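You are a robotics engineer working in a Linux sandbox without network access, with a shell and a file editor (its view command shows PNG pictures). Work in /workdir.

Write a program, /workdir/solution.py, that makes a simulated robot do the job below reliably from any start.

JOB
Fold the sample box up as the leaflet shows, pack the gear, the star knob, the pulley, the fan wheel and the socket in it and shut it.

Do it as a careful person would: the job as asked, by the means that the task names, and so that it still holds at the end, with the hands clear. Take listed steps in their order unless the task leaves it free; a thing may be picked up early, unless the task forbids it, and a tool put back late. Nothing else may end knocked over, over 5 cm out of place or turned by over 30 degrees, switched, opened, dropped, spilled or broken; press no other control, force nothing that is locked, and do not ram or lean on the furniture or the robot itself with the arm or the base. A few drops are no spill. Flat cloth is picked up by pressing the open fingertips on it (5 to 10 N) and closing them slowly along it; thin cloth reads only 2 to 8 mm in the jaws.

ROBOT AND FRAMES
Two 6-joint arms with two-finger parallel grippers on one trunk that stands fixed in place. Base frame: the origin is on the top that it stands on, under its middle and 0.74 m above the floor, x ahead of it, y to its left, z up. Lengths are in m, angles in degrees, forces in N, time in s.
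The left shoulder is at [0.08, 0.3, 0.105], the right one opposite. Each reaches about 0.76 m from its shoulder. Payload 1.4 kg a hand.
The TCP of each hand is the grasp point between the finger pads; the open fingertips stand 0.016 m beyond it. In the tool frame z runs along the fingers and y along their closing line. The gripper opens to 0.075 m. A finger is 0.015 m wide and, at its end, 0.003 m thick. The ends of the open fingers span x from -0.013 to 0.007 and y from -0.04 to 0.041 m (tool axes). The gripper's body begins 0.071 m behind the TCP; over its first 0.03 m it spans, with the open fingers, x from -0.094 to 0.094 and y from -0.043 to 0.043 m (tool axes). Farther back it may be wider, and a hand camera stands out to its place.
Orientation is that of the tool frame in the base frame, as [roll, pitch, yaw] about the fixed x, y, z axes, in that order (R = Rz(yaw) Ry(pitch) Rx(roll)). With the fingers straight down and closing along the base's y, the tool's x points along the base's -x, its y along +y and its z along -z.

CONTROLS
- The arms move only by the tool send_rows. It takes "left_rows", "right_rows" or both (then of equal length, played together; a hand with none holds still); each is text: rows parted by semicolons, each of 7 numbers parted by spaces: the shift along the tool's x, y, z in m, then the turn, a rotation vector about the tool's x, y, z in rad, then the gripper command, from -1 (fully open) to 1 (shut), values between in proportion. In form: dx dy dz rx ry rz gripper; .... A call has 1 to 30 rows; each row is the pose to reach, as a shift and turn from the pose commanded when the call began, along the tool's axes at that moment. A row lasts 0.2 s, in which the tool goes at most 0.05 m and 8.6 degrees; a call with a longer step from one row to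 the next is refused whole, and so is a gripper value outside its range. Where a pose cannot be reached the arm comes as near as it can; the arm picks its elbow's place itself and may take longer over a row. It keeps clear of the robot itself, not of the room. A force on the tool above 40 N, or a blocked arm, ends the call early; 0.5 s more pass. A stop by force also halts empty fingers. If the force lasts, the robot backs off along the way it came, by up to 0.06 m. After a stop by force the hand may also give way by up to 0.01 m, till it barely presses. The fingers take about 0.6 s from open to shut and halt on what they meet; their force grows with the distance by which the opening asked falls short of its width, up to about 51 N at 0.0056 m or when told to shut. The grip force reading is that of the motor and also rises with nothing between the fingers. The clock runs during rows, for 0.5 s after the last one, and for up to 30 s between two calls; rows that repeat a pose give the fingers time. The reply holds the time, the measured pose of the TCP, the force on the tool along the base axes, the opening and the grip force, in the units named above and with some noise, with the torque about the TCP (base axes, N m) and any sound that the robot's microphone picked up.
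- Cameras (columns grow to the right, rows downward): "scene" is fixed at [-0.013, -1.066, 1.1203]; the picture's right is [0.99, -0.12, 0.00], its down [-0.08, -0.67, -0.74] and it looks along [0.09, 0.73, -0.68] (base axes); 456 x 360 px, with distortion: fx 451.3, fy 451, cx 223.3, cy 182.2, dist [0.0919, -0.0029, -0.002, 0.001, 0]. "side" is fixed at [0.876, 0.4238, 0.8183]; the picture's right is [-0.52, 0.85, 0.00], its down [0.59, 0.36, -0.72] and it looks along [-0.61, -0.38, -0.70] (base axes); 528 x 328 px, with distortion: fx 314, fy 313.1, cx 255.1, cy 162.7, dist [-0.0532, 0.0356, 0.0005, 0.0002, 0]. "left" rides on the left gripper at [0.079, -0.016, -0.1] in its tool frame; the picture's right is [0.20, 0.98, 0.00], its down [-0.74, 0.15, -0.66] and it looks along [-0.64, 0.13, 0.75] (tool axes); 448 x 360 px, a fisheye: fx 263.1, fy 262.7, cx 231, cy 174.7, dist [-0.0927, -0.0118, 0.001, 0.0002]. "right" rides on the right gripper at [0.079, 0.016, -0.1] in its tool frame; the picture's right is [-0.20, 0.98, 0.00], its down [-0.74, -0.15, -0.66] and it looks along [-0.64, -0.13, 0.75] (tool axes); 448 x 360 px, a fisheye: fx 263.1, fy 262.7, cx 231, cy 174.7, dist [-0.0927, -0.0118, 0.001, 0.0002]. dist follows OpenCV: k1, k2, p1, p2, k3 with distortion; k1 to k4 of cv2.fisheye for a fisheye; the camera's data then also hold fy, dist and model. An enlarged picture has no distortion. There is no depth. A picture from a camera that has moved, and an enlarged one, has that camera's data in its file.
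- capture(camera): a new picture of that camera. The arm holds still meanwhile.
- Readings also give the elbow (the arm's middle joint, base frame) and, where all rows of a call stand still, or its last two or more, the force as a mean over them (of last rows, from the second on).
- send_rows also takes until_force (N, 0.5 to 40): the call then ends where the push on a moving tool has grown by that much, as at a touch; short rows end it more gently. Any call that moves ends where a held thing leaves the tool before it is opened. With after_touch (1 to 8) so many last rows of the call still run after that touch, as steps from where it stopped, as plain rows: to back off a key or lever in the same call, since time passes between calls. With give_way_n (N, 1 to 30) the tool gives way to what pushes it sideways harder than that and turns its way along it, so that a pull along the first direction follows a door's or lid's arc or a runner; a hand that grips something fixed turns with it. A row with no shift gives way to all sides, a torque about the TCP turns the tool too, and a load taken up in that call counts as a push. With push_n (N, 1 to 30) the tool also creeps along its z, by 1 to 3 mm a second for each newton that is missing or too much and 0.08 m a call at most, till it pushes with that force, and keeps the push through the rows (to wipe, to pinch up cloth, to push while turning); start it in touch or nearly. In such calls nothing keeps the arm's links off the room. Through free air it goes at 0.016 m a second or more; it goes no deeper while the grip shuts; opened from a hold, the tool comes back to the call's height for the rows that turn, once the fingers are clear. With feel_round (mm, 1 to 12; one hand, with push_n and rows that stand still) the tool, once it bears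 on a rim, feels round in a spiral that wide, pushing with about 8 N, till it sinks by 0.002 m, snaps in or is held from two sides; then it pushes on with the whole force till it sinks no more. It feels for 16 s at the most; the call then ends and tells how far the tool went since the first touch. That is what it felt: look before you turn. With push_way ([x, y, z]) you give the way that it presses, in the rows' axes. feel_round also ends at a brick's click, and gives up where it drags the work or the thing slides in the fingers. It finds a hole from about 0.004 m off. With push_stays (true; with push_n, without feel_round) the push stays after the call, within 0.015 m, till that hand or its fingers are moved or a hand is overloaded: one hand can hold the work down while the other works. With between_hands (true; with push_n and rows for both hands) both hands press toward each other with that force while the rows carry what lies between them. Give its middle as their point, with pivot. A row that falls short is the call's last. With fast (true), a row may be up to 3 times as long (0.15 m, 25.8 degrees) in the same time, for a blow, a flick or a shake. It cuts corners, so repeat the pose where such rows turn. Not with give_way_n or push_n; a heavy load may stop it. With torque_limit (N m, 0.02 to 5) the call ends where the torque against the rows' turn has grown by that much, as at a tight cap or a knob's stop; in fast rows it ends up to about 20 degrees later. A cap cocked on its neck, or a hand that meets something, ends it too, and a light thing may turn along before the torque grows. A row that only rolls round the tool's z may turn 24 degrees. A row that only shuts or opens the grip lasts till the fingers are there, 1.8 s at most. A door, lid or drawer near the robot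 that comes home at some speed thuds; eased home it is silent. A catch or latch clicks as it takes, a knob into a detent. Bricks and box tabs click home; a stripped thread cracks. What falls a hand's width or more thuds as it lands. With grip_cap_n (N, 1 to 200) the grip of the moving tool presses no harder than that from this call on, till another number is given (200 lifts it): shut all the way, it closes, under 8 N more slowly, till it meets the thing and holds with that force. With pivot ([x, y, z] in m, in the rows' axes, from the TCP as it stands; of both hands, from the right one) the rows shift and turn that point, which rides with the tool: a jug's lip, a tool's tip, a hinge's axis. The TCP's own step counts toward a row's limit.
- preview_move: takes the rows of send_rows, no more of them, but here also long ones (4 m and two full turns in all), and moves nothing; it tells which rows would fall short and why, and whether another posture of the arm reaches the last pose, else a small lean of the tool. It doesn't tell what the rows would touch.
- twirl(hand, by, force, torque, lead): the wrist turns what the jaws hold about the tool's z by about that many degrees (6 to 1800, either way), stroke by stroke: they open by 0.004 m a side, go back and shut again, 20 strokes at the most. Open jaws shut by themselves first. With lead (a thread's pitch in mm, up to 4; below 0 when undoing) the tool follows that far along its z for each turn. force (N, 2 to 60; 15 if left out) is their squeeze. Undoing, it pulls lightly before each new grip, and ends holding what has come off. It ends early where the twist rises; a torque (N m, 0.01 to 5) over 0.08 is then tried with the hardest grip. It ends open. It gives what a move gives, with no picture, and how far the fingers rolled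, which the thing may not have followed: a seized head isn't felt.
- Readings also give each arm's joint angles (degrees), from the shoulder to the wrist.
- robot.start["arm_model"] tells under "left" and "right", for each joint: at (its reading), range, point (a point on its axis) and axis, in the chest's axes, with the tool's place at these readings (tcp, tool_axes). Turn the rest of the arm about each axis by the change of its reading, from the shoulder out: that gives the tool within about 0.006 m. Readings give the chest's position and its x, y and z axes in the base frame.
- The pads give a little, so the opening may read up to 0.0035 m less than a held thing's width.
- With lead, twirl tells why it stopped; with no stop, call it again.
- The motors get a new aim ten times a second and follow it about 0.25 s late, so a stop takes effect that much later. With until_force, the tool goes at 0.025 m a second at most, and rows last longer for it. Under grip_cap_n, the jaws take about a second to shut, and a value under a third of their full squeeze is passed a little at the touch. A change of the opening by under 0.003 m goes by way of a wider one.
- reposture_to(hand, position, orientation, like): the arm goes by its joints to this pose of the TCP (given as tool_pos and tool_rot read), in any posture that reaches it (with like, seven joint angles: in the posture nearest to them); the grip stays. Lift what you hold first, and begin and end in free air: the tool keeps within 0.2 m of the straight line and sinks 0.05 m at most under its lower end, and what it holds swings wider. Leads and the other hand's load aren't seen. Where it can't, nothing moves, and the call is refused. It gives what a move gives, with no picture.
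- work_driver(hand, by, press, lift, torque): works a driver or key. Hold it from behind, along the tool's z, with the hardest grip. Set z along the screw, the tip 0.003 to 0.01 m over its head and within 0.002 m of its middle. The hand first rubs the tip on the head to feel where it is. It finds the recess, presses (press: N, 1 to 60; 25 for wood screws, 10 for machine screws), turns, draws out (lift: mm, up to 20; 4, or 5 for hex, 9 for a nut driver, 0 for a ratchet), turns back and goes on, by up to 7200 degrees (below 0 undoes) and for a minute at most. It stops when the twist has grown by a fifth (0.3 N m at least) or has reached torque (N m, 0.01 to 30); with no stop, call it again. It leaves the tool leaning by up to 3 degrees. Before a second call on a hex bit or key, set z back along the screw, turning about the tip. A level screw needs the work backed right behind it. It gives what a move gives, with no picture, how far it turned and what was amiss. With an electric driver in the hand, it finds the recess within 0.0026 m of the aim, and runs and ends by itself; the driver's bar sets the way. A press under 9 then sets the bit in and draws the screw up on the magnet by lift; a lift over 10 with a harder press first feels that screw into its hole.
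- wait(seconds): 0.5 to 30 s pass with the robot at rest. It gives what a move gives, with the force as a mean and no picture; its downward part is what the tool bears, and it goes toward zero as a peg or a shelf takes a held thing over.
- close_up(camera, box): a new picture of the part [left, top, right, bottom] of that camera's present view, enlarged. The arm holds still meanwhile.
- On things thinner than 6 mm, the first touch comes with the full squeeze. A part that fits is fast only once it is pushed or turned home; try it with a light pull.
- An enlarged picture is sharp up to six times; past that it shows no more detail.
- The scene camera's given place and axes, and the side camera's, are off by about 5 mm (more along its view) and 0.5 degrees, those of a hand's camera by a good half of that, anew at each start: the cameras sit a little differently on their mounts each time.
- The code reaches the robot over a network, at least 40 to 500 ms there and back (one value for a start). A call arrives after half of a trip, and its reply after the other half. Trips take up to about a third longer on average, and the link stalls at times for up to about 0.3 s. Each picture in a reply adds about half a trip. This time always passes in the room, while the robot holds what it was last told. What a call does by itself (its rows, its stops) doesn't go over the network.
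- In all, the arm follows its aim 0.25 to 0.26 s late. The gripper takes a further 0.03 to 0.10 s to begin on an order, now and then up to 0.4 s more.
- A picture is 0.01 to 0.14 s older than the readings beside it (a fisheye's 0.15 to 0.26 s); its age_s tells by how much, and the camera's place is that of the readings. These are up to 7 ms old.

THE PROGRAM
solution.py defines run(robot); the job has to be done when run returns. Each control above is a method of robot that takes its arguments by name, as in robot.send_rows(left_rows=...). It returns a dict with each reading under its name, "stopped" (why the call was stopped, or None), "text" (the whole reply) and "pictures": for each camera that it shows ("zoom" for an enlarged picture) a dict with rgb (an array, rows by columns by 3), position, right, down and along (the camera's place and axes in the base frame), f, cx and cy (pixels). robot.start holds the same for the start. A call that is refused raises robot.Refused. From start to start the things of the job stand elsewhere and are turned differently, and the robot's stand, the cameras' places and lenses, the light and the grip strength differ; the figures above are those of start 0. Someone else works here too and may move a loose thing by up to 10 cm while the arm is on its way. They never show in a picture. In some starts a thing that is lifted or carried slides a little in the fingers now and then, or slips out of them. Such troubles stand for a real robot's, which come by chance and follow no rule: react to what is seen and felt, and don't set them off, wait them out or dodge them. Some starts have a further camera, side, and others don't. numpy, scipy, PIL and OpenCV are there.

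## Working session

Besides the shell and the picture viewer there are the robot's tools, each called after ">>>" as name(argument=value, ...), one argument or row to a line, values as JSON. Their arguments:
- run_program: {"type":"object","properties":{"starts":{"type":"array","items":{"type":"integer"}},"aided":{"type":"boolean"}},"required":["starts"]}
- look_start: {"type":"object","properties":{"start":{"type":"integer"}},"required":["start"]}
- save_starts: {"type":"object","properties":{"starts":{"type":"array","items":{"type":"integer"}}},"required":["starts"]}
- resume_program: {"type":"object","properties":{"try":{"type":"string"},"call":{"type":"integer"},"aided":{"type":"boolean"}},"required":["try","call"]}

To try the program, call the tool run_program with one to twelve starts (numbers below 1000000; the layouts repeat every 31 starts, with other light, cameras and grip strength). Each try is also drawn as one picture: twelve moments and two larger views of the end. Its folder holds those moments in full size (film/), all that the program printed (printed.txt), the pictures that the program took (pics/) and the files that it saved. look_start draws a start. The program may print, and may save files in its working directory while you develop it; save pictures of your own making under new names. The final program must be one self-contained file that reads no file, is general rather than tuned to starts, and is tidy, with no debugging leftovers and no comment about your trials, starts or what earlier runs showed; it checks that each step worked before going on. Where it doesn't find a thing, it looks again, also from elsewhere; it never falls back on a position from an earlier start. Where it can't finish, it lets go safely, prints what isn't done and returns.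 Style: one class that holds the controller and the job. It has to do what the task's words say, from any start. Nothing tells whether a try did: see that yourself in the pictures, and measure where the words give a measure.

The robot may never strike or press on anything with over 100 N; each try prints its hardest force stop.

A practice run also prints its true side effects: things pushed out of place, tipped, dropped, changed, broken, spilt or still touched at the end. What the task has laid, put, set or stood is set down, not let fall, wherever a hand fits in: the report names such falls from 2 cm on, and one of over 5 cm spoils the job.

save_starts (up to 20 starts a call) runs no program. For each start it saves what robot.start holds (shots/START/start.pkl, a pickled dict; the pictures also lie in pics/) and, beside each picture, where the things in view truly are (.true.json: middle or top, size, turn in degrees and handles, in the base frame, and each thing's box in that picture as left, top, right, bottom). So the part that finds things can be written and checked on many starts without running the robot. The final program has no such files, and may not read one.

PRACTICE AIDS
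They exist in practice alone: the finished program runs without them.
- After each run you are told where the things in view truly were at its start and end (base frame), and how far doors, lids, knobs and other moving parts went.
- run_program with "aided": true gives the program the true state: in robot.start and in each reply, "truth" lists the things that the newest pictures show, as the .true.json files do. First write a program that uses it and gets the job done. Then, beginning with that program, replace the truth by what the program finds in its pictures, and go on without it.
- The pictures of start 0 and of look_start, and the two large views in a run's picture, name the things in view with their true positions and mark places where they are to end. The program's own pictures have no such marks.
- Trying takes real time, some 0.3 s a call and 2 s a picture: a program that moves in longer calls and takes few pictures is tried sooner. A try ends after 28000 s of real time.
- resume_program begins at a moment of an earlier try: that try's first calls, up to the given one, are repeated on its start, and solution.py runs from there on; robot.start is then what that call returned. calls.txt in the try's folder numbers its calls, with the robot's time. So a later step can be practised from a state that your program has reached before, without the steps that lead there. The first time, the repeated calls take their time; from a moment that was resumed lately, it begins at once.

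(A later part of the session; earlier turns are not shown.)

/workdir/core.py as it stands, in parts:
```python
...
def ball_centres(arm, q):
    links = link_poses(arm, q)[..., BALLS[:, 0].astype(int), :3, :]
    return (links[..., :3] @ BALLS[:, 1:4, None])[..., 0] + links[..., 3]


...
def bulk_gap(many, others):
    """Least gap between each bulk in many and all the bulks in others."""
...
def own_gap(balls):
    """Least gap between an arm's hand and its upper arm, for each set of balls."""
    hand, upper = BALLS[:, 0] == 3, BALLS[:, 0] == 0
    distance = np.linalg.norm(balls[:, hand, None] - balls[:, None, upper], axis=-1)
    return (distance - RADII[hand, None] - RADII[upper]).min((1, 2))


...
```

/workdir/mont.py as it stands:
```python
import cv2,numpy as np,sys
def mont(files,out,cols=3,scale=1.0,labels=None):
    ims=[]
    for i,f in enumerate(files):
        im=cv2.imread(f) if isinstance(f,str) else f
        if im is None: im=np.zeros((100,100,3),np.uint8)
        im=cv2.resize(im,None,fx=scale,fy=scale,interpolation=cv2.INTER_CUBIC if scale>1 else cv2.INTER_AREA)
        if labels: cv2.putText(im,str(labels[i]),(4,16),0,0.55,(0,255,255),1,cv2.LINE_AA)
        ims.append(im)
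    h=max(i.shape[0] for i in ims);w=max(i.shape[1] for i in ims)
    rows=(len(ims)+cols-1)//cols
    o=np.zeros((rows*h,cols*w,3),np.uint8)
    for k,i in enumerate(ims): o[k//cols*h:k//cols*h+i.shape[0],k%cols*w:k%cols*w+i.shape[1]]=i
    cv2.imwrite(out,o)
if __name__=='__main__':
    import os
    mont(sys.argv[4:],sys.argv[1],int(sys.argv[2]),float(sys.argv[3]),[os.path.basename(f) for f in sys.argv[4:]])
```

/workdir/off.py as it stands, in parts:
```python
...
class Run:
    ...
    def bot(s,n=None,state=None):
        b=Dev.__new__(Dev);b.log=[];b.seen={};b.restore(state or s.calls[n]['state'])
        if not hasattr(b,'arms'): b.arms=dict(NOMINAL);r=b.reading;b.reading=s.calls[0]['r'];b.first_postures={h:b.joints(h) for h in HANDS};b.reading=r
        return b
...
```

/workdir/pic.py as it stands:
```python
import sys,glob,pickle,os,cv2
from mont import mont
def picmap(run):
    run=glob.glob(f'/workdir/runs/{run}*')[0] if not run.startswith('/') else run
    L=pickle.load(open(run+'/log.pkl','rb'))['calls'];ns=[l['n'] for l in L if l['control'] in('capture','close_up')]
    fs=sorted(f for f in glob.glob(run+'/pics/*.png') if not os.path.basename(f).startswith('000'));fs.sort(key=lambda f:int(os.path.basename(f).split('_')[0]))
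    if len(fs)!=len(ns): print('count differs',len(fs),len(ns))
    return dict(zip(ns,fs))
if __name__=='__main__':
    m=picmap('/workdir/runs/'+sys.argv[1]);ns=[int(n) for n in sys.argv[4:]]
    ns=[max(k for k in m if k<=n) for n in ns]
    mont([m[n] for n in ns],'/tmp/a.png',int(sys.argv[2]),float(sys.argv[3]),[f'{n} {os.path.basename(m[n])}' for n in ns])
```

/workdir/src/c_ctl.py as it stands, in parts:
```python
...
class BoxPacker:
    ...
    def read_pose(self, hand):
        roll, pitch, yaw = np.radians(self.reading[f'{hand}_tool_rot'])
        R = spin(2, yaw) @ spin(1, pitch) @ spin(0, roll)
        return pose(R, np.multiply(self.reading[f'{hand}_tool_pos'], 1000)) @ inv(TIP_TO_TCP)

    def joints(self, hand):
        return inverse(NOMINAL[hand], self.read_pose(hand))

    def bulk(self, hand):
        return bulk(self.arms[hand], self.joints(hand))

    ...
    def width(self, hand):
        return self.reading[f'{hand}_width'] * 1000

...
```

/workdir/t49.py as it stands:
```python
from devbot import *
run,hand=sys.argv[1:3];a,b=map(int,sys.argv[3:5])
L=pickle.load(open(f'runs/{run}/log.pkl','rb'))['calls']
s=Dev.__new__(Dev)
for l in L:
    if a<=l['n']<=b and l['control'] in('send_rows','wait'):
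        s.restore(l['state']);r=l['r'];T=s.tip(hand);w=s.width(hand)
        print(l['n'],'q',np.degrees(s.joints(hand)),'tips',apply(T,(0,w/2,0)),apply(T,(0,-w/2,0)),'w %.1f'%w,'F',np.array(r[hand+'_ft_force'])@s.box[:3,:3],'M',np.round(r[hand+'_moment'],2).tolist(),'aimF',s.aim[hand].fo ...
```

```bash
cd /workdir; cat > t61.py <<'E'
from off import *
R=Run(sys.argv[1]);a,z=map(int,sys.argv[2:4])
for n in range(a,z+1):
    l=R.calls[n]
    if l['control']!='send_rows': continue
    b=R.bot(n);b.reading=l['r'];o=''
    for h in HANDS:
        q=b.joints(h);B=ball_centres(NOMINAL[h],q);low=B[:,2]-RADII;d=np.hypot(B[:,0],B[:,1])-RADII
        o+='%s q %s tip %s w %.0f post %.0f@%s own %.0f | '%(h[0],np.degrees(q),b.read_pose(h)[:3,3],b.width(h),d.min(),B[d.argmin()],own_gap(B[None])[0])
    print(n,o,'gap %.0f'%bulk_gap(b.bulk('left')[None],b.bulk('right'))[0],(l['r'].get('stopped') or '')[:15],[k[:20] for k in l['r'] if 'reach' in k])
E
python3 t61.py 058_start7 1 50
```

```text
1 l q [-15.1 -7.3 105 63 90 -0.1] tip [332 374 139] w 0 post 255@[47 296 367] own 103 | r q [0.3 25 73 82 90 0.4] tip [398 -298 115] w 75 post 265@[80 -300 105] own 99 |  gap 515  []
2 l q [-15.1 -7.3 105 63 90 -0.1] tip [332 374 139] w 0 post 255@[47 296 367] own 103 | r q [-55 -8.1 105 63 90 -0.3] tip [219 -530 140] w 0 post 245@[50 -286 367] own 102 |  gap 492  []
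5 l q [37 -26 146 31 51 -104] tip [228 69 65] w 74 post 177@[148 127 137] own 115 | r q [-55 -8.1 105 63 90 -0.3] tip [219 -530 139] w 0 post 245@[50 -286 367] own 102 |  gap 359  []
7 l q [56 21 82 79 73 -68] tip [242 12.0 95] w 74 post 178@[160 154 399] own 190 | r q [-55 -8.1 105 63 90 -0.3] tip [219 -530 139] w 0 post 245@[50 -286 367] own 102 |  gap 253  []
9 l q [31 -24 148 51 131 -29] tip [241 350 59] w 74 post 245@[189 222 259] own 44 | r q [-55 -8.1 105 63 90 -0.2] tip [219 -530 139] w 0 post 245@[50 -286 367] own 102 |  gap 446  []
10 l q [127 -14.8 147 51 137 -50] tip [105 98 68] w 74 post 72@[-14.9 89 91] own 61 | r q [-55 -8.1 105 63 90 -0.2] tip [219 -530 139] w 0 post 245@[50 -286 367] own 102 |  gap 352  []
12 l q [91 -20 149 57 139 -60] tip [220 179 84] w 74 post 57@[56 81 164] own 50 | r q [-55 -8.1 105 63 90 -0.2] tip [219 -530 139] w 0 post 245@[50 -286 367] own 102 |  gap 314  ['left hand out of rea']
13 l q [-14.5 -8.4 105 63 91 0.3] tip [330 372 143] w 0 post 253@[42 295 366] own 102 | r q [-55 -8.1 105 63 90 -0.2] tip [219 -530 139] w 0 post 245@[50 -286 367] own 102 |  gap 491  []
14 l q [63 3.4 82 68 90 0.5] tip [220 -10.2 199] w 75 post 148@[186 55 448] own 137 | r q [-55 -8.1 105 63 90 -0.2] tip [219 -530 139] w 0 post 245@[50 -286 367] own 102 |  gap 220  []
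16 l q [-14.5 -8.5 105 63 91 0.0] tip [330 371 141] w 0 post 253@[41 295 366] own 102 | r q [-55 -8.1 105 63 90 -0.2] tip [219 -530 139] w 0 post 245@[50 -286 367] own 102 |  gap 491  []
17 l q [-14.5 -8.5 105 63 91 0.0] tip [330 371 141] w 0 post 253@[41 295 366] own 102 | r q [58 -10.5 95 69 90 -0.4] tip [211 -58 200] w 75 post 163@[167 -69 279] own 111 |  gap 284  []
19 l q [-14.5 -8.5 105 63 91 0.0] tip [330 371 141] w 0 post 253@[41 295 366] own 102 | r q [69 16.7 80 45 90 0.0] tip [225 141 161] w 75 post 123@[140 -86 375] own 215 |  gap 133  []
23 l q [25 -28 143 39 62 -75] tip [263 156 55] w 75 post 224@[193 146 154] own 101 | r q [69 16.6 80 45 90 0.1] tip [225 141 161] w 75 post 123@[140 -86 375] own 215 |  gap 9  ['left hand out of rea']
24 l q [19.0 -31 136 52 63 -82] tip [264 183 87] w 75 post 237@[191 169 184] own 95 | r q [70 16.2 80 40 87 1.4] tip [222 161 178] w 75 post 123@[139 -88 378] own 227 |  gap 21  []
25 l q [6.8 -22 124 64 60 -66] tip [271 219 111] w 36 post 261@[40 302 398] own 108 | r q [69 17.2 80 27 90 -2.1] tip [258 198 205] w 75 post 127@[145 -85 373] own 262 |  gap 26 stopped in row  []
26 l q [6.9 -22 124 63 60 -65] tip [273 218 111] w 36 post 261@[40 302 398] own 109 | r q [-55 -8.2 104 64 90 -0.5] tip [219 -532 147] w 0 post 245@[50 -286 367] own 104 |  gap 467  []
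27 l q [-15.3 -8.2 105 63 90 0.3] tip [329 374 141] w 0 post 253@[43 295 366] own 102 | r q [-55 -8.2 104 64 90 -0.5] tip [219 -532 147] w 0 post 245@[50 -286 367] own 104 |  gap 491  []
28 l q [62 2.5 83 68 90 0.7] tip [222 -6.1 200] w 75 post 150@[187 60 449] own 137 | r q [-55 -8.2 104 64 90 -0.5] tip [219 -532 147] w 0 post 245@[50 -285 366] own 104 |  gap 225  []
30 l q [-14.9 -8.1 105 63 91 0.6] tip [329 373 141] w 0 post 254@[43 296 367] own 102 | r q [-55 -8.2 104 64 90 -0.6] tip [219 -532 147] w 0 post 245@[50 -285 366] own 104 |  gap 491  []
31 l q [-14.9 -8.1 105 63 91 0.6] tip [329 373 141] w 0 post 254@[43 296 367] own 102 | r q [62 -8.6 92 70 91 48] tip [180 -19.6 209] w 75 post 87@[75 -79 291] own 173 |  gap 268  []
33 l q [-14.9 -8.2 105 63 91 0.6] tip [329 373 141] w 0 post 254@[43 296 367] own 102 | r q [70 16.7 80 45 90 0.0] tip [224 139 159] w 75 post 123@[140 -86 375] own 213 |  gap 134  []
37 l q [24 -21 143 40 62 -76] tip [256 161 29] w 75 post 228@[198 146 135] own 100 | r q [70 16.8 80 46 90 0.1] tip [224 139 160] w 75 post 123@[140 -85 375] own 213 |  gap 9  ['left hand out of rea']
38 l q [18.1 -25 136 53 63 -84] tip [259 189 64] w 75 post 242@[197 170 168] own 92 | r q [70 16.4 80 44 90 0.2] tip [225 147 169] w 75 post 123@[139 -87 377] own 219 |  gap 26  []
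39 l q [-16.1 -7.8 106 63 87 0.0] tip [327 368 133] w 0 post 254@[45 296 367] own 99 | r q [70 16.7 80 45 90 0.0] tip [226 142 163] w 75 post 123@[140 -86 375] own 215 |  gap 136  []
40 l q [-16.1 -7.8 106 63 87 0.0] tip [327 368 133] w 0 post 254@[45 296 367] own 99 | r q [-55 -7.8 103 64 91 0.1] tip [221 -531 148] w 0 post 246@[51 -287 367] own 104 |  gap 493  []
41 l q [62 10.8 82 61 90 -0.0] tip [244 -46 162] w 75 post 157@[155 123 389] own 162 | r q [-55 -7.9 103 64 91 0.0] tip [221 -531 148] w 0 post 246@[51 -287 367] own 104 |  gap 216  []
43 l q [-14.7 -8.0 105 63 90 0.4] tip [330 372 141] w 0 post 254@[44 296 367] own 102 | r q [-55 -7.9 103 64 91 0.0] tip [221 -531 148] w 0 post 246@[51 -287 367] own 104 |  gap 493  []
44 l q [-14.7 -8.0 105 63 90 0.4] tip [330 372 141] w 0 post 254@[44 296 367] own 102 | r q [55 -8.5 92 70 89 -48] tip [258 -68 210] w 75 post 170@[186 -30 302] own 174 |  gap 296  []
46 l q [-14.7 -8.0 105 63 90 0.4] tip [330 372 141] w 0 post 254@[44 296 367] own 102 | r q [69 29 70 43 90 45] tip [217 208 135] w 75 post 122@[158 -38 348] own 245 |  gap 97  []
50 l q [11.9 -28 126 42 75 -53] tip [345 227 151] w 74 post 261@[80 296 105] own 142 | r q [70 29 71 48 89 46] tip [203 191 126] w 75 post 120@[156 -37 348] own 235 |  gap -9  ['left hand out of rea']
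```

View /workdir/runs/058_start7/film.png

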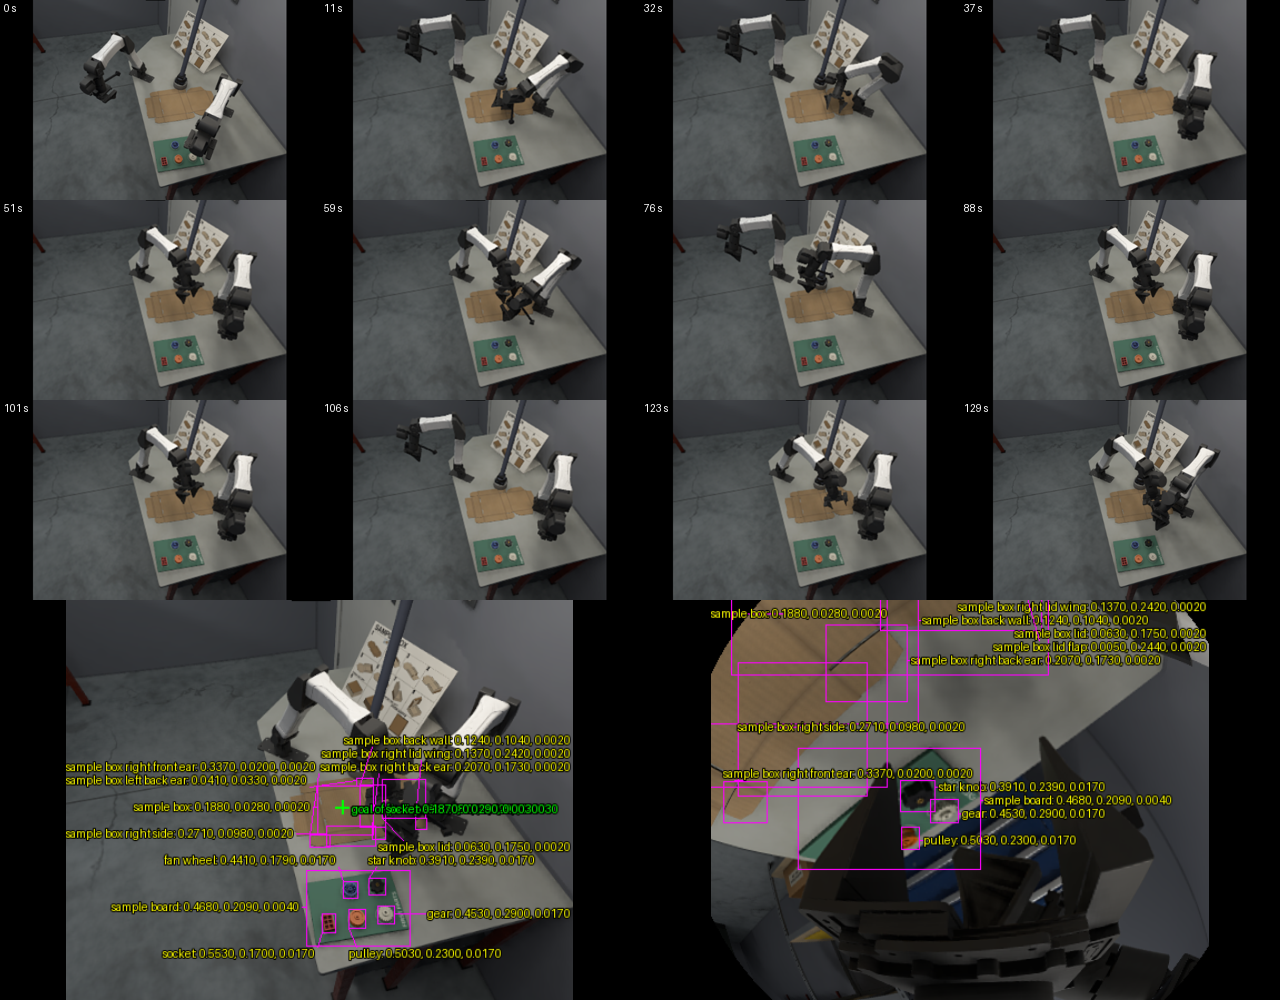

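```bash
cd /workdir; grep -h "out of reach" runs/0[3-5]*/dev.txt runs/0[3-5]*/printed.txt 2>/dev/null | cut -c1-200 | sort | uniq | head -20; sed -n 9,26p runs/058_start7/calls.txt; python3 t49.py 058_start23 left 558 563 | cut -c1-170; python3 pic.py 058_start23 4 1.1 557 561 564 565 570 572 581 590
```

```text
    raise Trouble(f'the {hand} arm was stopped: {reply["stopped"] or "out of reach"}')
  >> 12 left hand out of reach, approached as far as the arm can: row 5 (row 5: the arm would meet the robot's body; short by 0.029 m and 7.0 degrees)
  >> 17 left hand out of reach, approached as far as the arm can: row 7 (row 7: the arm would meet the robot's body; short by 0.007 m and 2.0 degrees)
  >> 17 left hand out of reach, approached as far as the arm can: row 8 (row 8: the arm would meet the robot's body; short by 0.016 m and 5.0 degrees)
  >> 17 left hand out of reach, approached as far as the arm can: row 9 (row 9: the arm would meet the robot's body; short by 0.021 m and 7.0 degrees)
  >> 179 right hand out of reach, approached as far as the arm can: row 1 (row 1: the arm would meet the other arm; short by 0.031 m and 7.0 degrees)
  >> 180 right hand out of reach, approached as far as the arm can: row 1 (row 1: the arm would meet the other arm; short by 0.03 m and 7.0 degrees)
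  >> 181 right hand out of reach, approached as far as the arm can: row 1 (row 1: the arm would meet the other arm; short by 0.03 m and 7.0 degrees)
  >> 182 right hand out of reach, approached as far as the arm can: row 1 (row 1: the arm would meet the other arm; short by 0.029 m and 7.0 degrees)
  >> 183 right hand out of reach, approached as far as the arm can: row 1 (row 1: the arm would meet the other arm; short by 0.029 m and 7.0 degrees)
  >> 184 right hand out of reach, approached as far as the arm can: row 1 (row 1: the arm would meet the other arm; short by 0.031 m and 7.0 degrees)
  >> 185 right hand out of reach, approached as far as the arm can: row 1 (row 1: the arm would meet the other arm; short by 0.032 m and 7.0 degrees)
  >> 229 right hand out of reach, approached as far as the arm can: row 2 (row 2: the arm would meet the other arm; short by 0.019 m and 6.0 degrees)
  >> 23 left hand out of reach, approached as far as the arm can: row 17 (row 17: the arm would meet the other arm; short by 0.012 m and 6.0 degrees)
  >> 265 right hand out of reach, approached as far as the arm can: row 9 (row 9: the arm would meet the other arm; short by 0.005 m and 0.0 degrees)
  >> 266 right hand out of reach, approached as far as the arm can: row 10 (row 10: the arm would meet the other arm; short by 0.01 m and 0.0 degrees)
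  >> 266 right hand out of reach, approached as far as the arm can: row 3 (row 3: the arm would meet the other arm; short by 0.012 m and 0.0 degrees)
  >> 267 right hand out of reach, approached as far as the arm can: row 3 (row 3: the arm would meet the other arm; short by 0.011 m and 0.0 degrees)
  >> 280 right hand out of reach, approached as far as the arm can: row 10 (row 10: the arm would meet the other arm; short by 0.008 m and 0.0 degrees)
  >> 301 right hand out of reach, approached as far as the arm can: row 10 (row 10: the arm would meet the other arm; short by 0.016 m and 0.0 degrees)
9 23.4 s send_rows
10 27.4 s send_rows
11 27.8 s capture
12 31.6 s send_rows
13 37.3 s send_rows
14 40.6 s send_rows
15 40.8 s capture
16 44.2 s send_rows
17 48.4 s send_rows
18 48.7 s capture
19 51.0 s send_rows
20 51.3 s capture
21 51.7 s capture
22 52.2 s capture
23 58.5 s send_rows
24 60.7 s send_rows
25 63.1 s send_rows
26 69.3 s send_rows
558 q [-45 2.1 123 43 86 -31] tips [-37 554 13.0] [-26 488 12.6] w 66.5 F [-0.9 -0.4 0.8] M [0.01, -0.04, 0.0] aimF [0.0 0.0 0.0] 
559 q [-45 2.1 124 43 86 -31] tips [-34 540 12.5] [-29 502 12.3] w 38.4 F [0.5 -0.4 -0.3] M [0.0, -0.02, 0.01] aimF [0.0 0.0 0.0] 
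561 q [-45 -1.4 113 57 86 -31] tips [-35 539 70] [-30 501 70] w 38.4 F [-0.1 0.9 -1.3] M [-0.03, -0.01, -0.01] aimF [0.0 0.0 0.0] 
562 q [58 14.5 96 64 103 77] tips [-50 46 65] [-43 21 65] w 25.8 F [1.1 -3.9 0.6] M [0.05, 0.0, 0.05] aimF [0.0 0.0 0.0] stopped in row 18 (l
```

View /tmp/a.png

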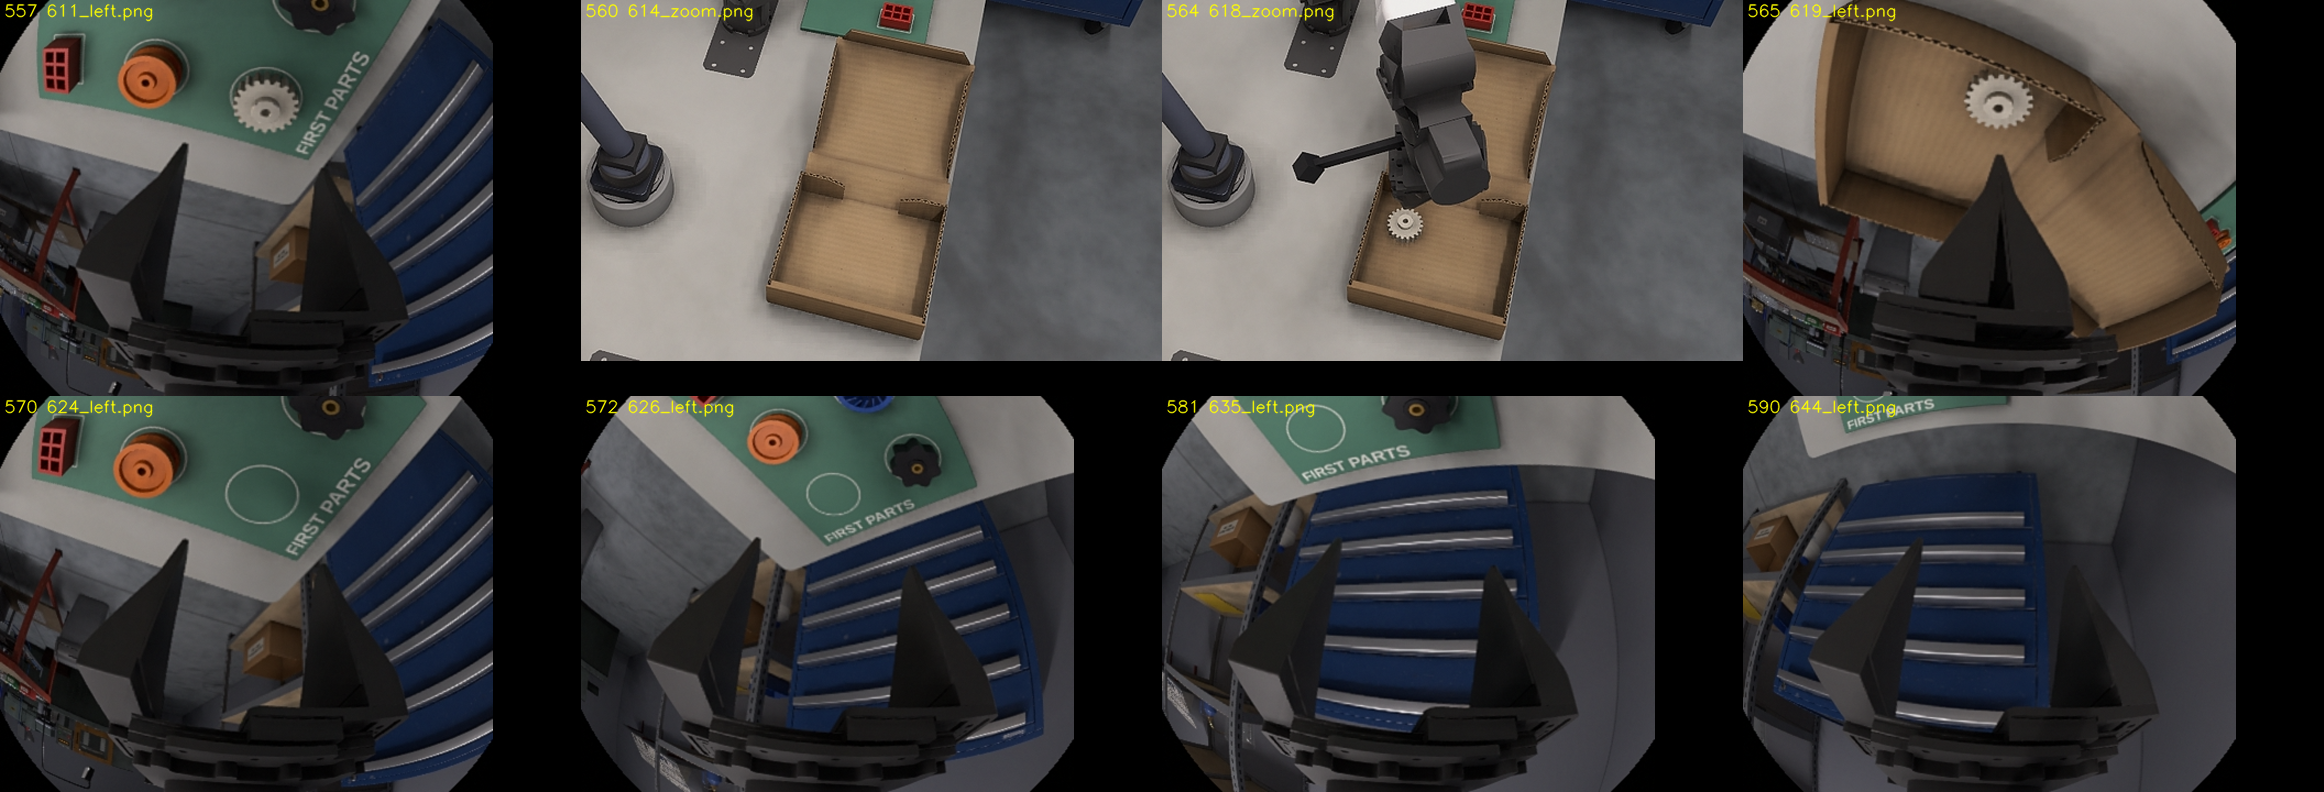

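```bash
cd /workdir; ls; wc -l src/*.py; cat mk.sh; cat ed.py; cp -r src src_v6
```

```text
__pycache__
cal1.pkl
core.py
core_v2.py
dev.py
devbot.py
ed.py
edges.pkl
gaps.pkl
mk
mk.sh
mock.py
mont.py
off.py
old
pic.py
pics
pv.py
runs
shots
sight.pkl
sight2.pkl
solution.py
src
src_v1
src_v2
src_v3
src_v4
src_v5
start0
t10.py
t11.py
t12.py
t13.py
t14.py
t15.py
t16.py
t17.py
t18.py
t19.py
t20.py
t21.py
t22.py
t23.py
t30.py
t31.py
t40.py
t41.py
t42.py
t43.py
t44.py
t45.py
t46.py
t47.py
t48.py
t49.py
t50.py
t51.py
t52.py
t53.py
t54.py
t60.py
t61.py
t7.py
t8.py
t9.py
v
vis.py
   351 src/a_geo.py
   326 src/b_see.py
   365 src/c_ctl.py
   225 src/d_look.py
   379 src/e_fold.py
    83 src/f_pack.py
   164 src/g_job.py
  1893 total
cd /workdir; cat src/[a-z]_*.py > core.py
"edit helpers"
def sub(f,*pairs):
    f=f if '.' in f else __import__('glob').glob(f'/workdir/src/{f}_*.py')[0];s=open(f).read()
    for a,b in zip(pairs[::2],pairs[1::2]):
        assert s.count(a)>=1,(f,a)
        s=s.replace(a,b)
    open(f,'w').write(s)
def cut(f,a,b,new):
    "replace from the text a up to (not including) the text b (None: the end)"
    f=f if '.' in f else __import__('glob').glob(f'/workdir/src/{f}_*.py')[0];s=open(f).read();i=s.index(a);j=s.index(b,i+1) if b else len(s)
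    open(f,'w').write(s[:i]+new+s[j:])
```

```bash
cd /workdir; cat src/a_geo.py
```

```text
"""Fold a roll-end mailer box, pack five parts in it and shut it.

Lengths are in mm, angles in degrees (joint angles in rad), forces in N. A hand's pose is that of its
fingertips. The box frame lies under the middle of the box's floor, with y toward the lid and z up.
"""
import re
from collections import namedtuple
from copy import copy
from itertools import product

import cv2
import numpy as np
from scipy.ndimage import gaussian_filter, map_coordinates, maximum_filter
from scipy.optimize import least_squares
from scipy.spatial.distance import cdist

X, Y, Z = np.eye(3)

# Raised where a step cannot be done.
Trouble = RuntimeError


# ---------------------------------------------------------------- poses

def unit(v):
    v = np.asarray(v, float)
    return v / np.linalg.norm(v, axis=-1, keepdims=True)


def cross(a, b):
    return np.array([a[1] * b[2] - a[2] * b[1], a[2] * b[0] - a[0] * b[2], a[0] * b[1] - a[1] * b[0]], float)


def sin(degrees):
    return np.sin(np.radians(degrees))


def cos(degrees):
    return np.cos(np.radians(degrees))


def heading(degrees):
    return np.array([cos(degrees), sin(degrees), 0.0])


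def bearing(v):
    return np.degrees(np.arctan2(v[1], v[0]))


def leaning(toward, lean):
    """The direction that leans from straight down toward a bearing."""
    return heading(toward) * sin(lean) - Z * cos(lean)


def spin(axis, radians):
    """Rotation matrices about coordinate axis 0, 1 or 2."""
    i, j = (axis + 1) % 3, (axis + 2) % 3
    R = np.zeros(np.shape(radians) + (3, 3))
    R[..., axis, axis] = 1
    R[..., i, i] = R[..., j, j] = np.cos(radians)
    R[..., j, i] = np.sin(radians)
    R[..., i, j] = -R[..., j, i]
    return R


def from_rotvec(v):
    return cv2.Rodrigues(np.array(v, float))[0]


def to_rotvec(R):
    return cv2.Rodrigues(np.array(R, float))[0].ravel()


def pose(R=np.eye(3), p=(0, 0, 0)):
    T = np.zeros(np.shape(R)[:-2] + (4, 4))
    T[..., :3, :3], T[..., :3, 3], T[..., 3, 3] = R, p, 1
    return T


def flat_pose(x, y, yaw):
    return pose(spin(2, np.radians(yaw)), (x, y, 0))


def nudge(v):
    """The pose made of a shift and a rotation vector."""
    return pose(from_rotvec(v[3:]), v[:3])


def tool(p, z=-Z, x=X):
    """A hand's pose: fingertips at p, fingers along z, the camera's side toward x."""
    z = unit(z)
    x = unit(x - z * (x @ z))
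    return pose(np.array([x, cross(z, x), z]).T, p)


def ray(angle):
    """A direction in the box's long section: 0 is toward its front, 90 is up."""
    return Z * sin(angle) - Y * cos(angle)


def shifted(T, d):
    return pose(T[:3, :3], T[:3, 3] + d)


def apply(T, points):
    return np.asarray(points, float) @ T[:3, :3].T + T[:3, 3]


def blend(A, B, t):
    return pose(A[:3, :3] @ from_rotvec(t * to_rotvec(A[:3, :3].T @ B[:3, :3])), A[:3, 3] + t * (B[:3, 3] - A[:3, 3]))


def apart(A, B):
    """Distance and angle between two poses."""
    return np.linalg.norm(A[:3, 3] - B[:3, 3]), np.degrees(np.linalg.norm(to_rotvec(A[:3, :3].T @ B[:3, :3])))


inv = np.linalg.inv


# ---------------------------------------------------------------- the arms

Arm = namedtuple('Arm', 'sign foot offsets')

HANDS = ('left', 'right')
OTHER = {'left': 'right', 'right': 'left'}
SIGN = {'left': 1, 'right': -1}
FOOT = {hand: np.array([60.0, 300.0 * sign, 0.0]) for hand, sign in SIGN.items()}
NOMINAL = {hand: Arm(sign, pose(p=FOOT[hand]), np.zeros(6)) for hand, sign in SIGN.items()}
FOOT_TILT = np.array([0, 0, 0, 0, np.radians(-0.85), 0])
LIMITS = np.radians([[-148, 173], [-38, 118], [26, 175], [-88, 88], [2, 178], [-118, 118]])
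STIFFNESS = np.array([100, 270, 270, 20, 20, 15]) * 1000.0
SHOULDER = np.array([20, 0, 105.2])
UPPER_ARM, FOREARM, BEND, WRIST_LINK = 264.0, np.hypot(245, 60), np.arctan2(60, 245), 74.0
WRIST = np.array([-44.1, 0, -182.3])
FLIP = np.diag([-1.0, 1, -1])
TIP_TO_TCP = pose(p=(0, 0, -16))
OPEN = 75.0


def ball_row(link, first, last, count):
    return [(link, *ball) for ball in np.linspace(first, last, count)]


# Balls (link, x, y, z, radius) that cover upper arm, forearm, wrist and hand, without the fingers.
BALLS = np.array(
    ball_row(0, (0, 0, 0, 45), (264, 0, 0, 45), 2) + ball_row(0, (50, 0, 0, 33), (215, 0, 0, 33), 5)
    + ball_row(1, (50, 0, 60, 44), (245, 0, 60, 46), 2) + ball_row(1, (90, 0, 60, 36), (210, 0, 60, 36), 4)
    + ball_row(1, (50, 0, 12, 41), (130, 0, 32, 41), 3)
    + [(2, 0, 0, 0, 42), (2, 42, 0, 0, 38), (2, 70, 0, 0, 41), (2, 42, 0, 42, 30)]
    + ball_row(3, (-44, 0, -150, 33), (-44, 0, -105, 33), 3) + [(3, -85, 0, -105, 20)]
    + [(3, x, y, -85, 18) for x in (-82, -56, -30, -6) for y in (-32, 0, 32)]
    + ball_row(3, (5, 0, -122, 9), (60, 0, -122, 9), 5) + [(3, 82, 0, -120, 22)])
RADII = BALLS[:, 4]
POST = np.array([(42 if z < 110 else 28) * heading(a) + z * Z for a in range(-90, 91, 60) for z in range(10, 300, 32)])
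FIXED_BALLS = np.array([(0, 0, z, 45) for z in (10, 32)] + list(np.linspace((0, 0, 60, 26), (-166, 0, 543, 24), 24))
                       + [(*FOOT[hand][:2], z, 48) for hand in HANDS for z in (25, 65)])
FINGER_BALLS = np.array([(0, 1, -5, 8), (-5, 2, -16, 13), (-13, 4, -31, 20), (-20, 8, -52, 26), (-55, 12, -66, 22), (-12, 22, -80, 24)])
FINGER_OUTLINE = np.array([(-35.1, 0, -39), (-6.8, 0, 0), (6.5, 0, 0), (6.5, 2, 0), (7, 6.9, -30)])
FINGER_CORNERS = np.array([(x, y * side, z) for x, y, z in ((6, 2, 0), (-6, 2, 0), (7, 6.5, -30), (-34, 3, -30)) for side in (1, -1)])


def link_poses(arm, q):
    """Poses of upper arm, forearm, wrist and fingertips for the motors' angles q (..., 6)."""
    q1, q2, q3, q4, q5, q6 = np.moveaxis(q + arm.offsets, -1, 0)
    swing = arm.foot[:3, :3] @ spin(2, -arm.sign * q1)

    def along(pitch, length):
        return (swing @ spin(1, pitch))[..., 2] * length

    shoulder = arm.foot[:3, 3] + swing @ SHOULDER
    elbow = shoulder + along(q2, UPPER_ARM)
    wrist = elbow + along(q2 + q3 - BEND, FOREARM) + along(q2 + q3 + q4, WRIST_LINK)
    pitched = swing @ spin(1, q2 + q3 + q4 - np.pi)
    R = pitched @ spin(0, arm.sign * (q5 - np.pi / 2)) @ spin(2, arm.sign * q6) @ FLIP
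    return np.stack([pose(swing @ spin(1, q2 - np.pi / 2), shoulder), pose(swing @ spin(1, q2 + q3 - np.pi / 2), elbow),
                     pose(pitched, wrist), pose(R, wrist - R @ WRIST)], -3)


def forward(arm, q):
    return link_poses(arm, q)[..., 3, :, :]


def inverse(arm, T):
    """The motors' angles for fingertip poses T (..., 4, 4); out of reach, the elbow is straighter than its limit."""
    T = inv(arm.foot) @ T
    x, y, z = np.moveaxis(T[..., :3, :3] @ WRIST + T[..., :3, 3], -1, 0)
    swing = np.arctan2(y, x)
    M = spin(2, -swing) @ T[..., :3, :3] @ FLIP
    pitch = (np.arctan2(M[..., 0, 2], M[..., 2, 2]) + 1.4 * np.pi) % (2 * np.pi) - 0.4 * np.pi
    out = np.hypot(x, y) - WRIST_LINK * np.sin(pitch) - SHOULDER[0]
    up = z - WRIST_LINK * np.cos(pitch) - SHOULDER[2]
    stretch = (out ** 2 + up ** 2 - UPPER_ARM ** 2 - FOREARM ** 2) / (2 * UPPER_ARM * FOREARM)
    elbow = np.arccos(np.clip(stretch, -1, 1))
    q2 = np.arctan2(out, up) - np.arctan2(FOREARM * np.sin(elbow), UPPER_ARM + FOREARM * np.cos(elbow))
    q3 = elbow + BEND
    return np.stack([-arm.sign * swing, q2, q3, pitch - q2 - q3,
                     np.pi / 2 - arm.sign * np.arcsin(np.clip(M[..., 1, 2], -1, 1)),
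                     arm.sign * np.arctan2(M[..., 1, 0], M[..., 1, 1])], -1) - arm.offsets


def joint_room(q):
    return np.minimum(q - LIMITS[:, 0], LIMITS[:, 1] - q).min(-1)


def give(arm, q, force):
    """How far the soft joints give when the fingertips exert this force."""
    tips = forward(arm, q + np.vstack([np.zeros(6), 1e-4 * np.eye(6)]))[:, :3, 3]
    return (tips[1:] - tips[0]) @ force / 1e-4 / STIFFNESS


def ball_centres(arm, q):
    links = link_poses(arm, q)[..., BALLS[:, 0].astype(int), :3, :]
    return (links[..., :3] @ BALLS[:, 1:4, None])[..., 0] + links[..., 3]


def bulk(arm, q):
    """An arm's balls, both where they truly are and where the robot's own guard takes them to be: (..., 2, balls, 3)."""
    return np.stack([ball_centres(model, q) for model in (arm, NOMINAL[HANDS[arm.sign < 0]])], -3)


def bulk_gap(many, others):
    """Least gap between each bulk in many and all the bulks in others."""
    gaps = []
    for mine, theirs in zip(np.moveaxis(many, -3, 0), np.moveaxis(others, -3, 0)):
        theirs = theirs.reshape(-1, 3)
        distance = cdist(mine.reshape(-1, 3), theirs) - np.tile(RADII, len(theirs) // len(RADII))
        gaps.append((distance.min(1).reshape(mine.shape[:-1]) - RADII).min(-1))
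    return np.minimum(*gaps)


def own_gap(balls):
    """Least gap between an arm's hand and its upper arm, for each set of balls."""
    hand, upper = BALLS[:, 0] == 3, BALLS[:, 0] == 0
    distance = np.linalg.norm(balls[:, hand, None] - balls[:, None, upper], axis=-1)
    return (distance - RADII[hand, None] - RADII[upper]).min((1, 2))


def hand_gap(T, width, points):
    """Least gap between the points and the fingers and palm, for each pose in T (n, 4, 4)."""
    x, y, z = np.moveaxis((points - T[:, None, :3, 3]) @ T[:, :3, :3], -1, 0)
    half = np.reshape(width, (-1, 1)) / 2
    y = np.abs(y) - half
    finger = [z, -z - 75, x - 7, (-x - np.interp(-z, [0, 50, 68], [7, 55, 97])) * 0.74,
              y - np.interp(-z, [0, 28, 50, 72], [2.5, 6.5, 17, 27]), -y - 9 * (half < 2)]
    palm = [z + 70, -z - 112, x - 9, -x - 100, y - np.maximum(30, 47 - half)]
    return np.minimum(np.max(finger, 0), np.max(palm, 0)).min(-1)


# ---------------------------------------------------------------- the box

CARD = 3.0
Panel = namedtuple('Panel', 'parent hinge out outline')


def panel(parent, hinge, out, outline, side=0):
    """A panel in the flat blank. With side -1 or 1 it is a left or right one, else outline is its right half."""
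    if not side:
        outline = outline + [(-x, y) for x, y in outline[::-1]]
    mirror = np.array([side or 1, 1, 1])
    outline = np.array([(x, y, CARD / 2) for x, y in outline])[::side or 1]
    return Panel(parent, mirror * (*hinge, CARD / 2), mirror * (*out, 0.0), mirror * outline)


PANELS = {
    'floor': panel(None, (0, 76.5), (0, -1), [(86.5, -76.5), (86.5, 76.5)]),
    'front wall': panel('floor', (0, -76.5), (0, -1), [(86.5, -121.7), (86.5, -76.5)]),
    'wall top': panel('front wall', (0, -121.7), (0, -1), [(83.5, -128.4), (83.5, -121.7)]),
    'inner wall': panel('wall top', (0, -128.4), (0, -1),
                        [(33, -170.5), (34, -173.5), (65, -173.5), (66, -170.5), (81.5, -170.5), (83.5, -128.4)]),
    'back wall': panel('floor', (0, 76.5), (0, 1), [(86.5, 76.5), (86.5, 121.6)]),
    'lid': panel('back wall', (0, 121.6), (0, 1), [(82, 121.6), (82, 264.5)]),
    'lid flap': panel('lid', (0, 264.5), (0, 1), [(78, 264.5), (65, 300.5)]),
}
for _name, _side in (('left', -1), ('right', 1)):
    PANELS[f'{_name} side'] = panel(
        'floor', (86.5, 0), (1, 0), [(86.5, -73.2), (132, -73.2), (132, 73.2), (86.5, 73.2)], _side)
    PANELS[f'{_name} front ear'] = panel(
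        f'{_name} side', (110, -73.2), (0, -1),
        [(89.5, -73.2), (90, -131), (120, -131), (130.5, -112.5), (130.5, -73.2)], _side)
    PANELS[f'{_name} back ear'] = panel(
        f'{_name} side', (110, 73.2), (0, 1),
        [(130.5, 73.2), (130, 106.5), (119.5, 124.7), (89.5, 124.7), (89.5, 73.2)], _side)
    PANELS[f'{_name} lid wing'] = panel(
        'lid', (82, 204), (1, 0),
        [(82, 127), (92, 129.5), (101, 137), (110, 149.5), (118.5, 166.5), (118.5, 242), (82, 256.5)], _side)

FLAT = dict.fromkeys(PANELS, 0.0)
TRAY = ['left side', 'right side', 'left front ear', 'right front ear', 'front wall', 'wall top', 'inner wall']
LIFTED = 12

# Where each part goes in the box.
SPOTS = {'gear': (-46, 33), 'star knob': (46, 33), 'pulley': (-46, -29), 'fan wheel': (46, -29), 'socket': (0, 2)}
PART_HEIGHT, BOARD_HEIGHT = 18.0, 8.0


def panel_poses(folds):
    """How each panel has moved from its place in the flat blank. The floor's angle is its tilt about its rear edge."""
    poses = {}
    for name, p in PANELS.items():
        R = from_rotvec(cross(p.out, Z) * np.radians(folds[name]))
        poses[name] = poses.get(p.parent, np.eye(4)) @ pose(R, p.hinge - R @ p.hinge)
    return poses


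def reach_of(name):
    """How far a panel extends from its crease."""
    p = PANELS[name]
    return ((p.outline - p.hinge) @ p.out).max()


def family(name):
    """A panel and all that hang on it."""
    return [name] + [n for child, p in PANELS.items() if p.parent == name for n in family(child)]


def dots_on(outline):
    """Points all over a panel."""
    rim = [np.linspace(a, b, int(np.linalg.norm(b - a) / 9) + 1, endpoint=False)
           for a, b in zip(outline, np.roll(outline, -1, 0))]
    (x0, y0, _), (x1, y1, _) = outline.min(0), outline.max(0)
    inside = [(x, y, CARD / 2) for x, y in product(np.arange(x0, x1, 16), np.arange(y0, y1, 16))
              if cv2.pointPolygonTest(outline[:, :2].astype(np.float32), (x, y), True) > 5]
    return np.vstack(rim + inside)


DOTS = {name: dots_on(p.outline) for name, p in PANELS.items()}


def lid_folds(back, lid, flap):
    return {'back wall': back, 'lid': lid, 'lid flap': flap}


def clears_front(folds):
    """Whether the lid flap ends above the front wall or inside it."""
    _, y, z = apply(panel_poses({**FLAT, **folds})['lid flap'], (0, 300.5, CARD / 2))
    return z > 46 or y > -69


AJAR = [folds for lid, flap in product(range(56, 96, 3), range(15, 112, 8)) if clears_front(folds := lid_folds(87, lid, flap))]


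def crease_moment(name, angle):
    """The moment (N mm) with which a crease resists being folded this far for the first time."""
    stiffness = 68 if name.endswith('ear') else 210 if name.endswith('wing') else 130 if name.endswith('flap') else 250
    return stiffness * np.radians(0.4 * angle + 7)


def sprung_back(angle):
    """Where a panel comes to rest after it was folded this far."""
    return 0.62 * (angle - 12)
```

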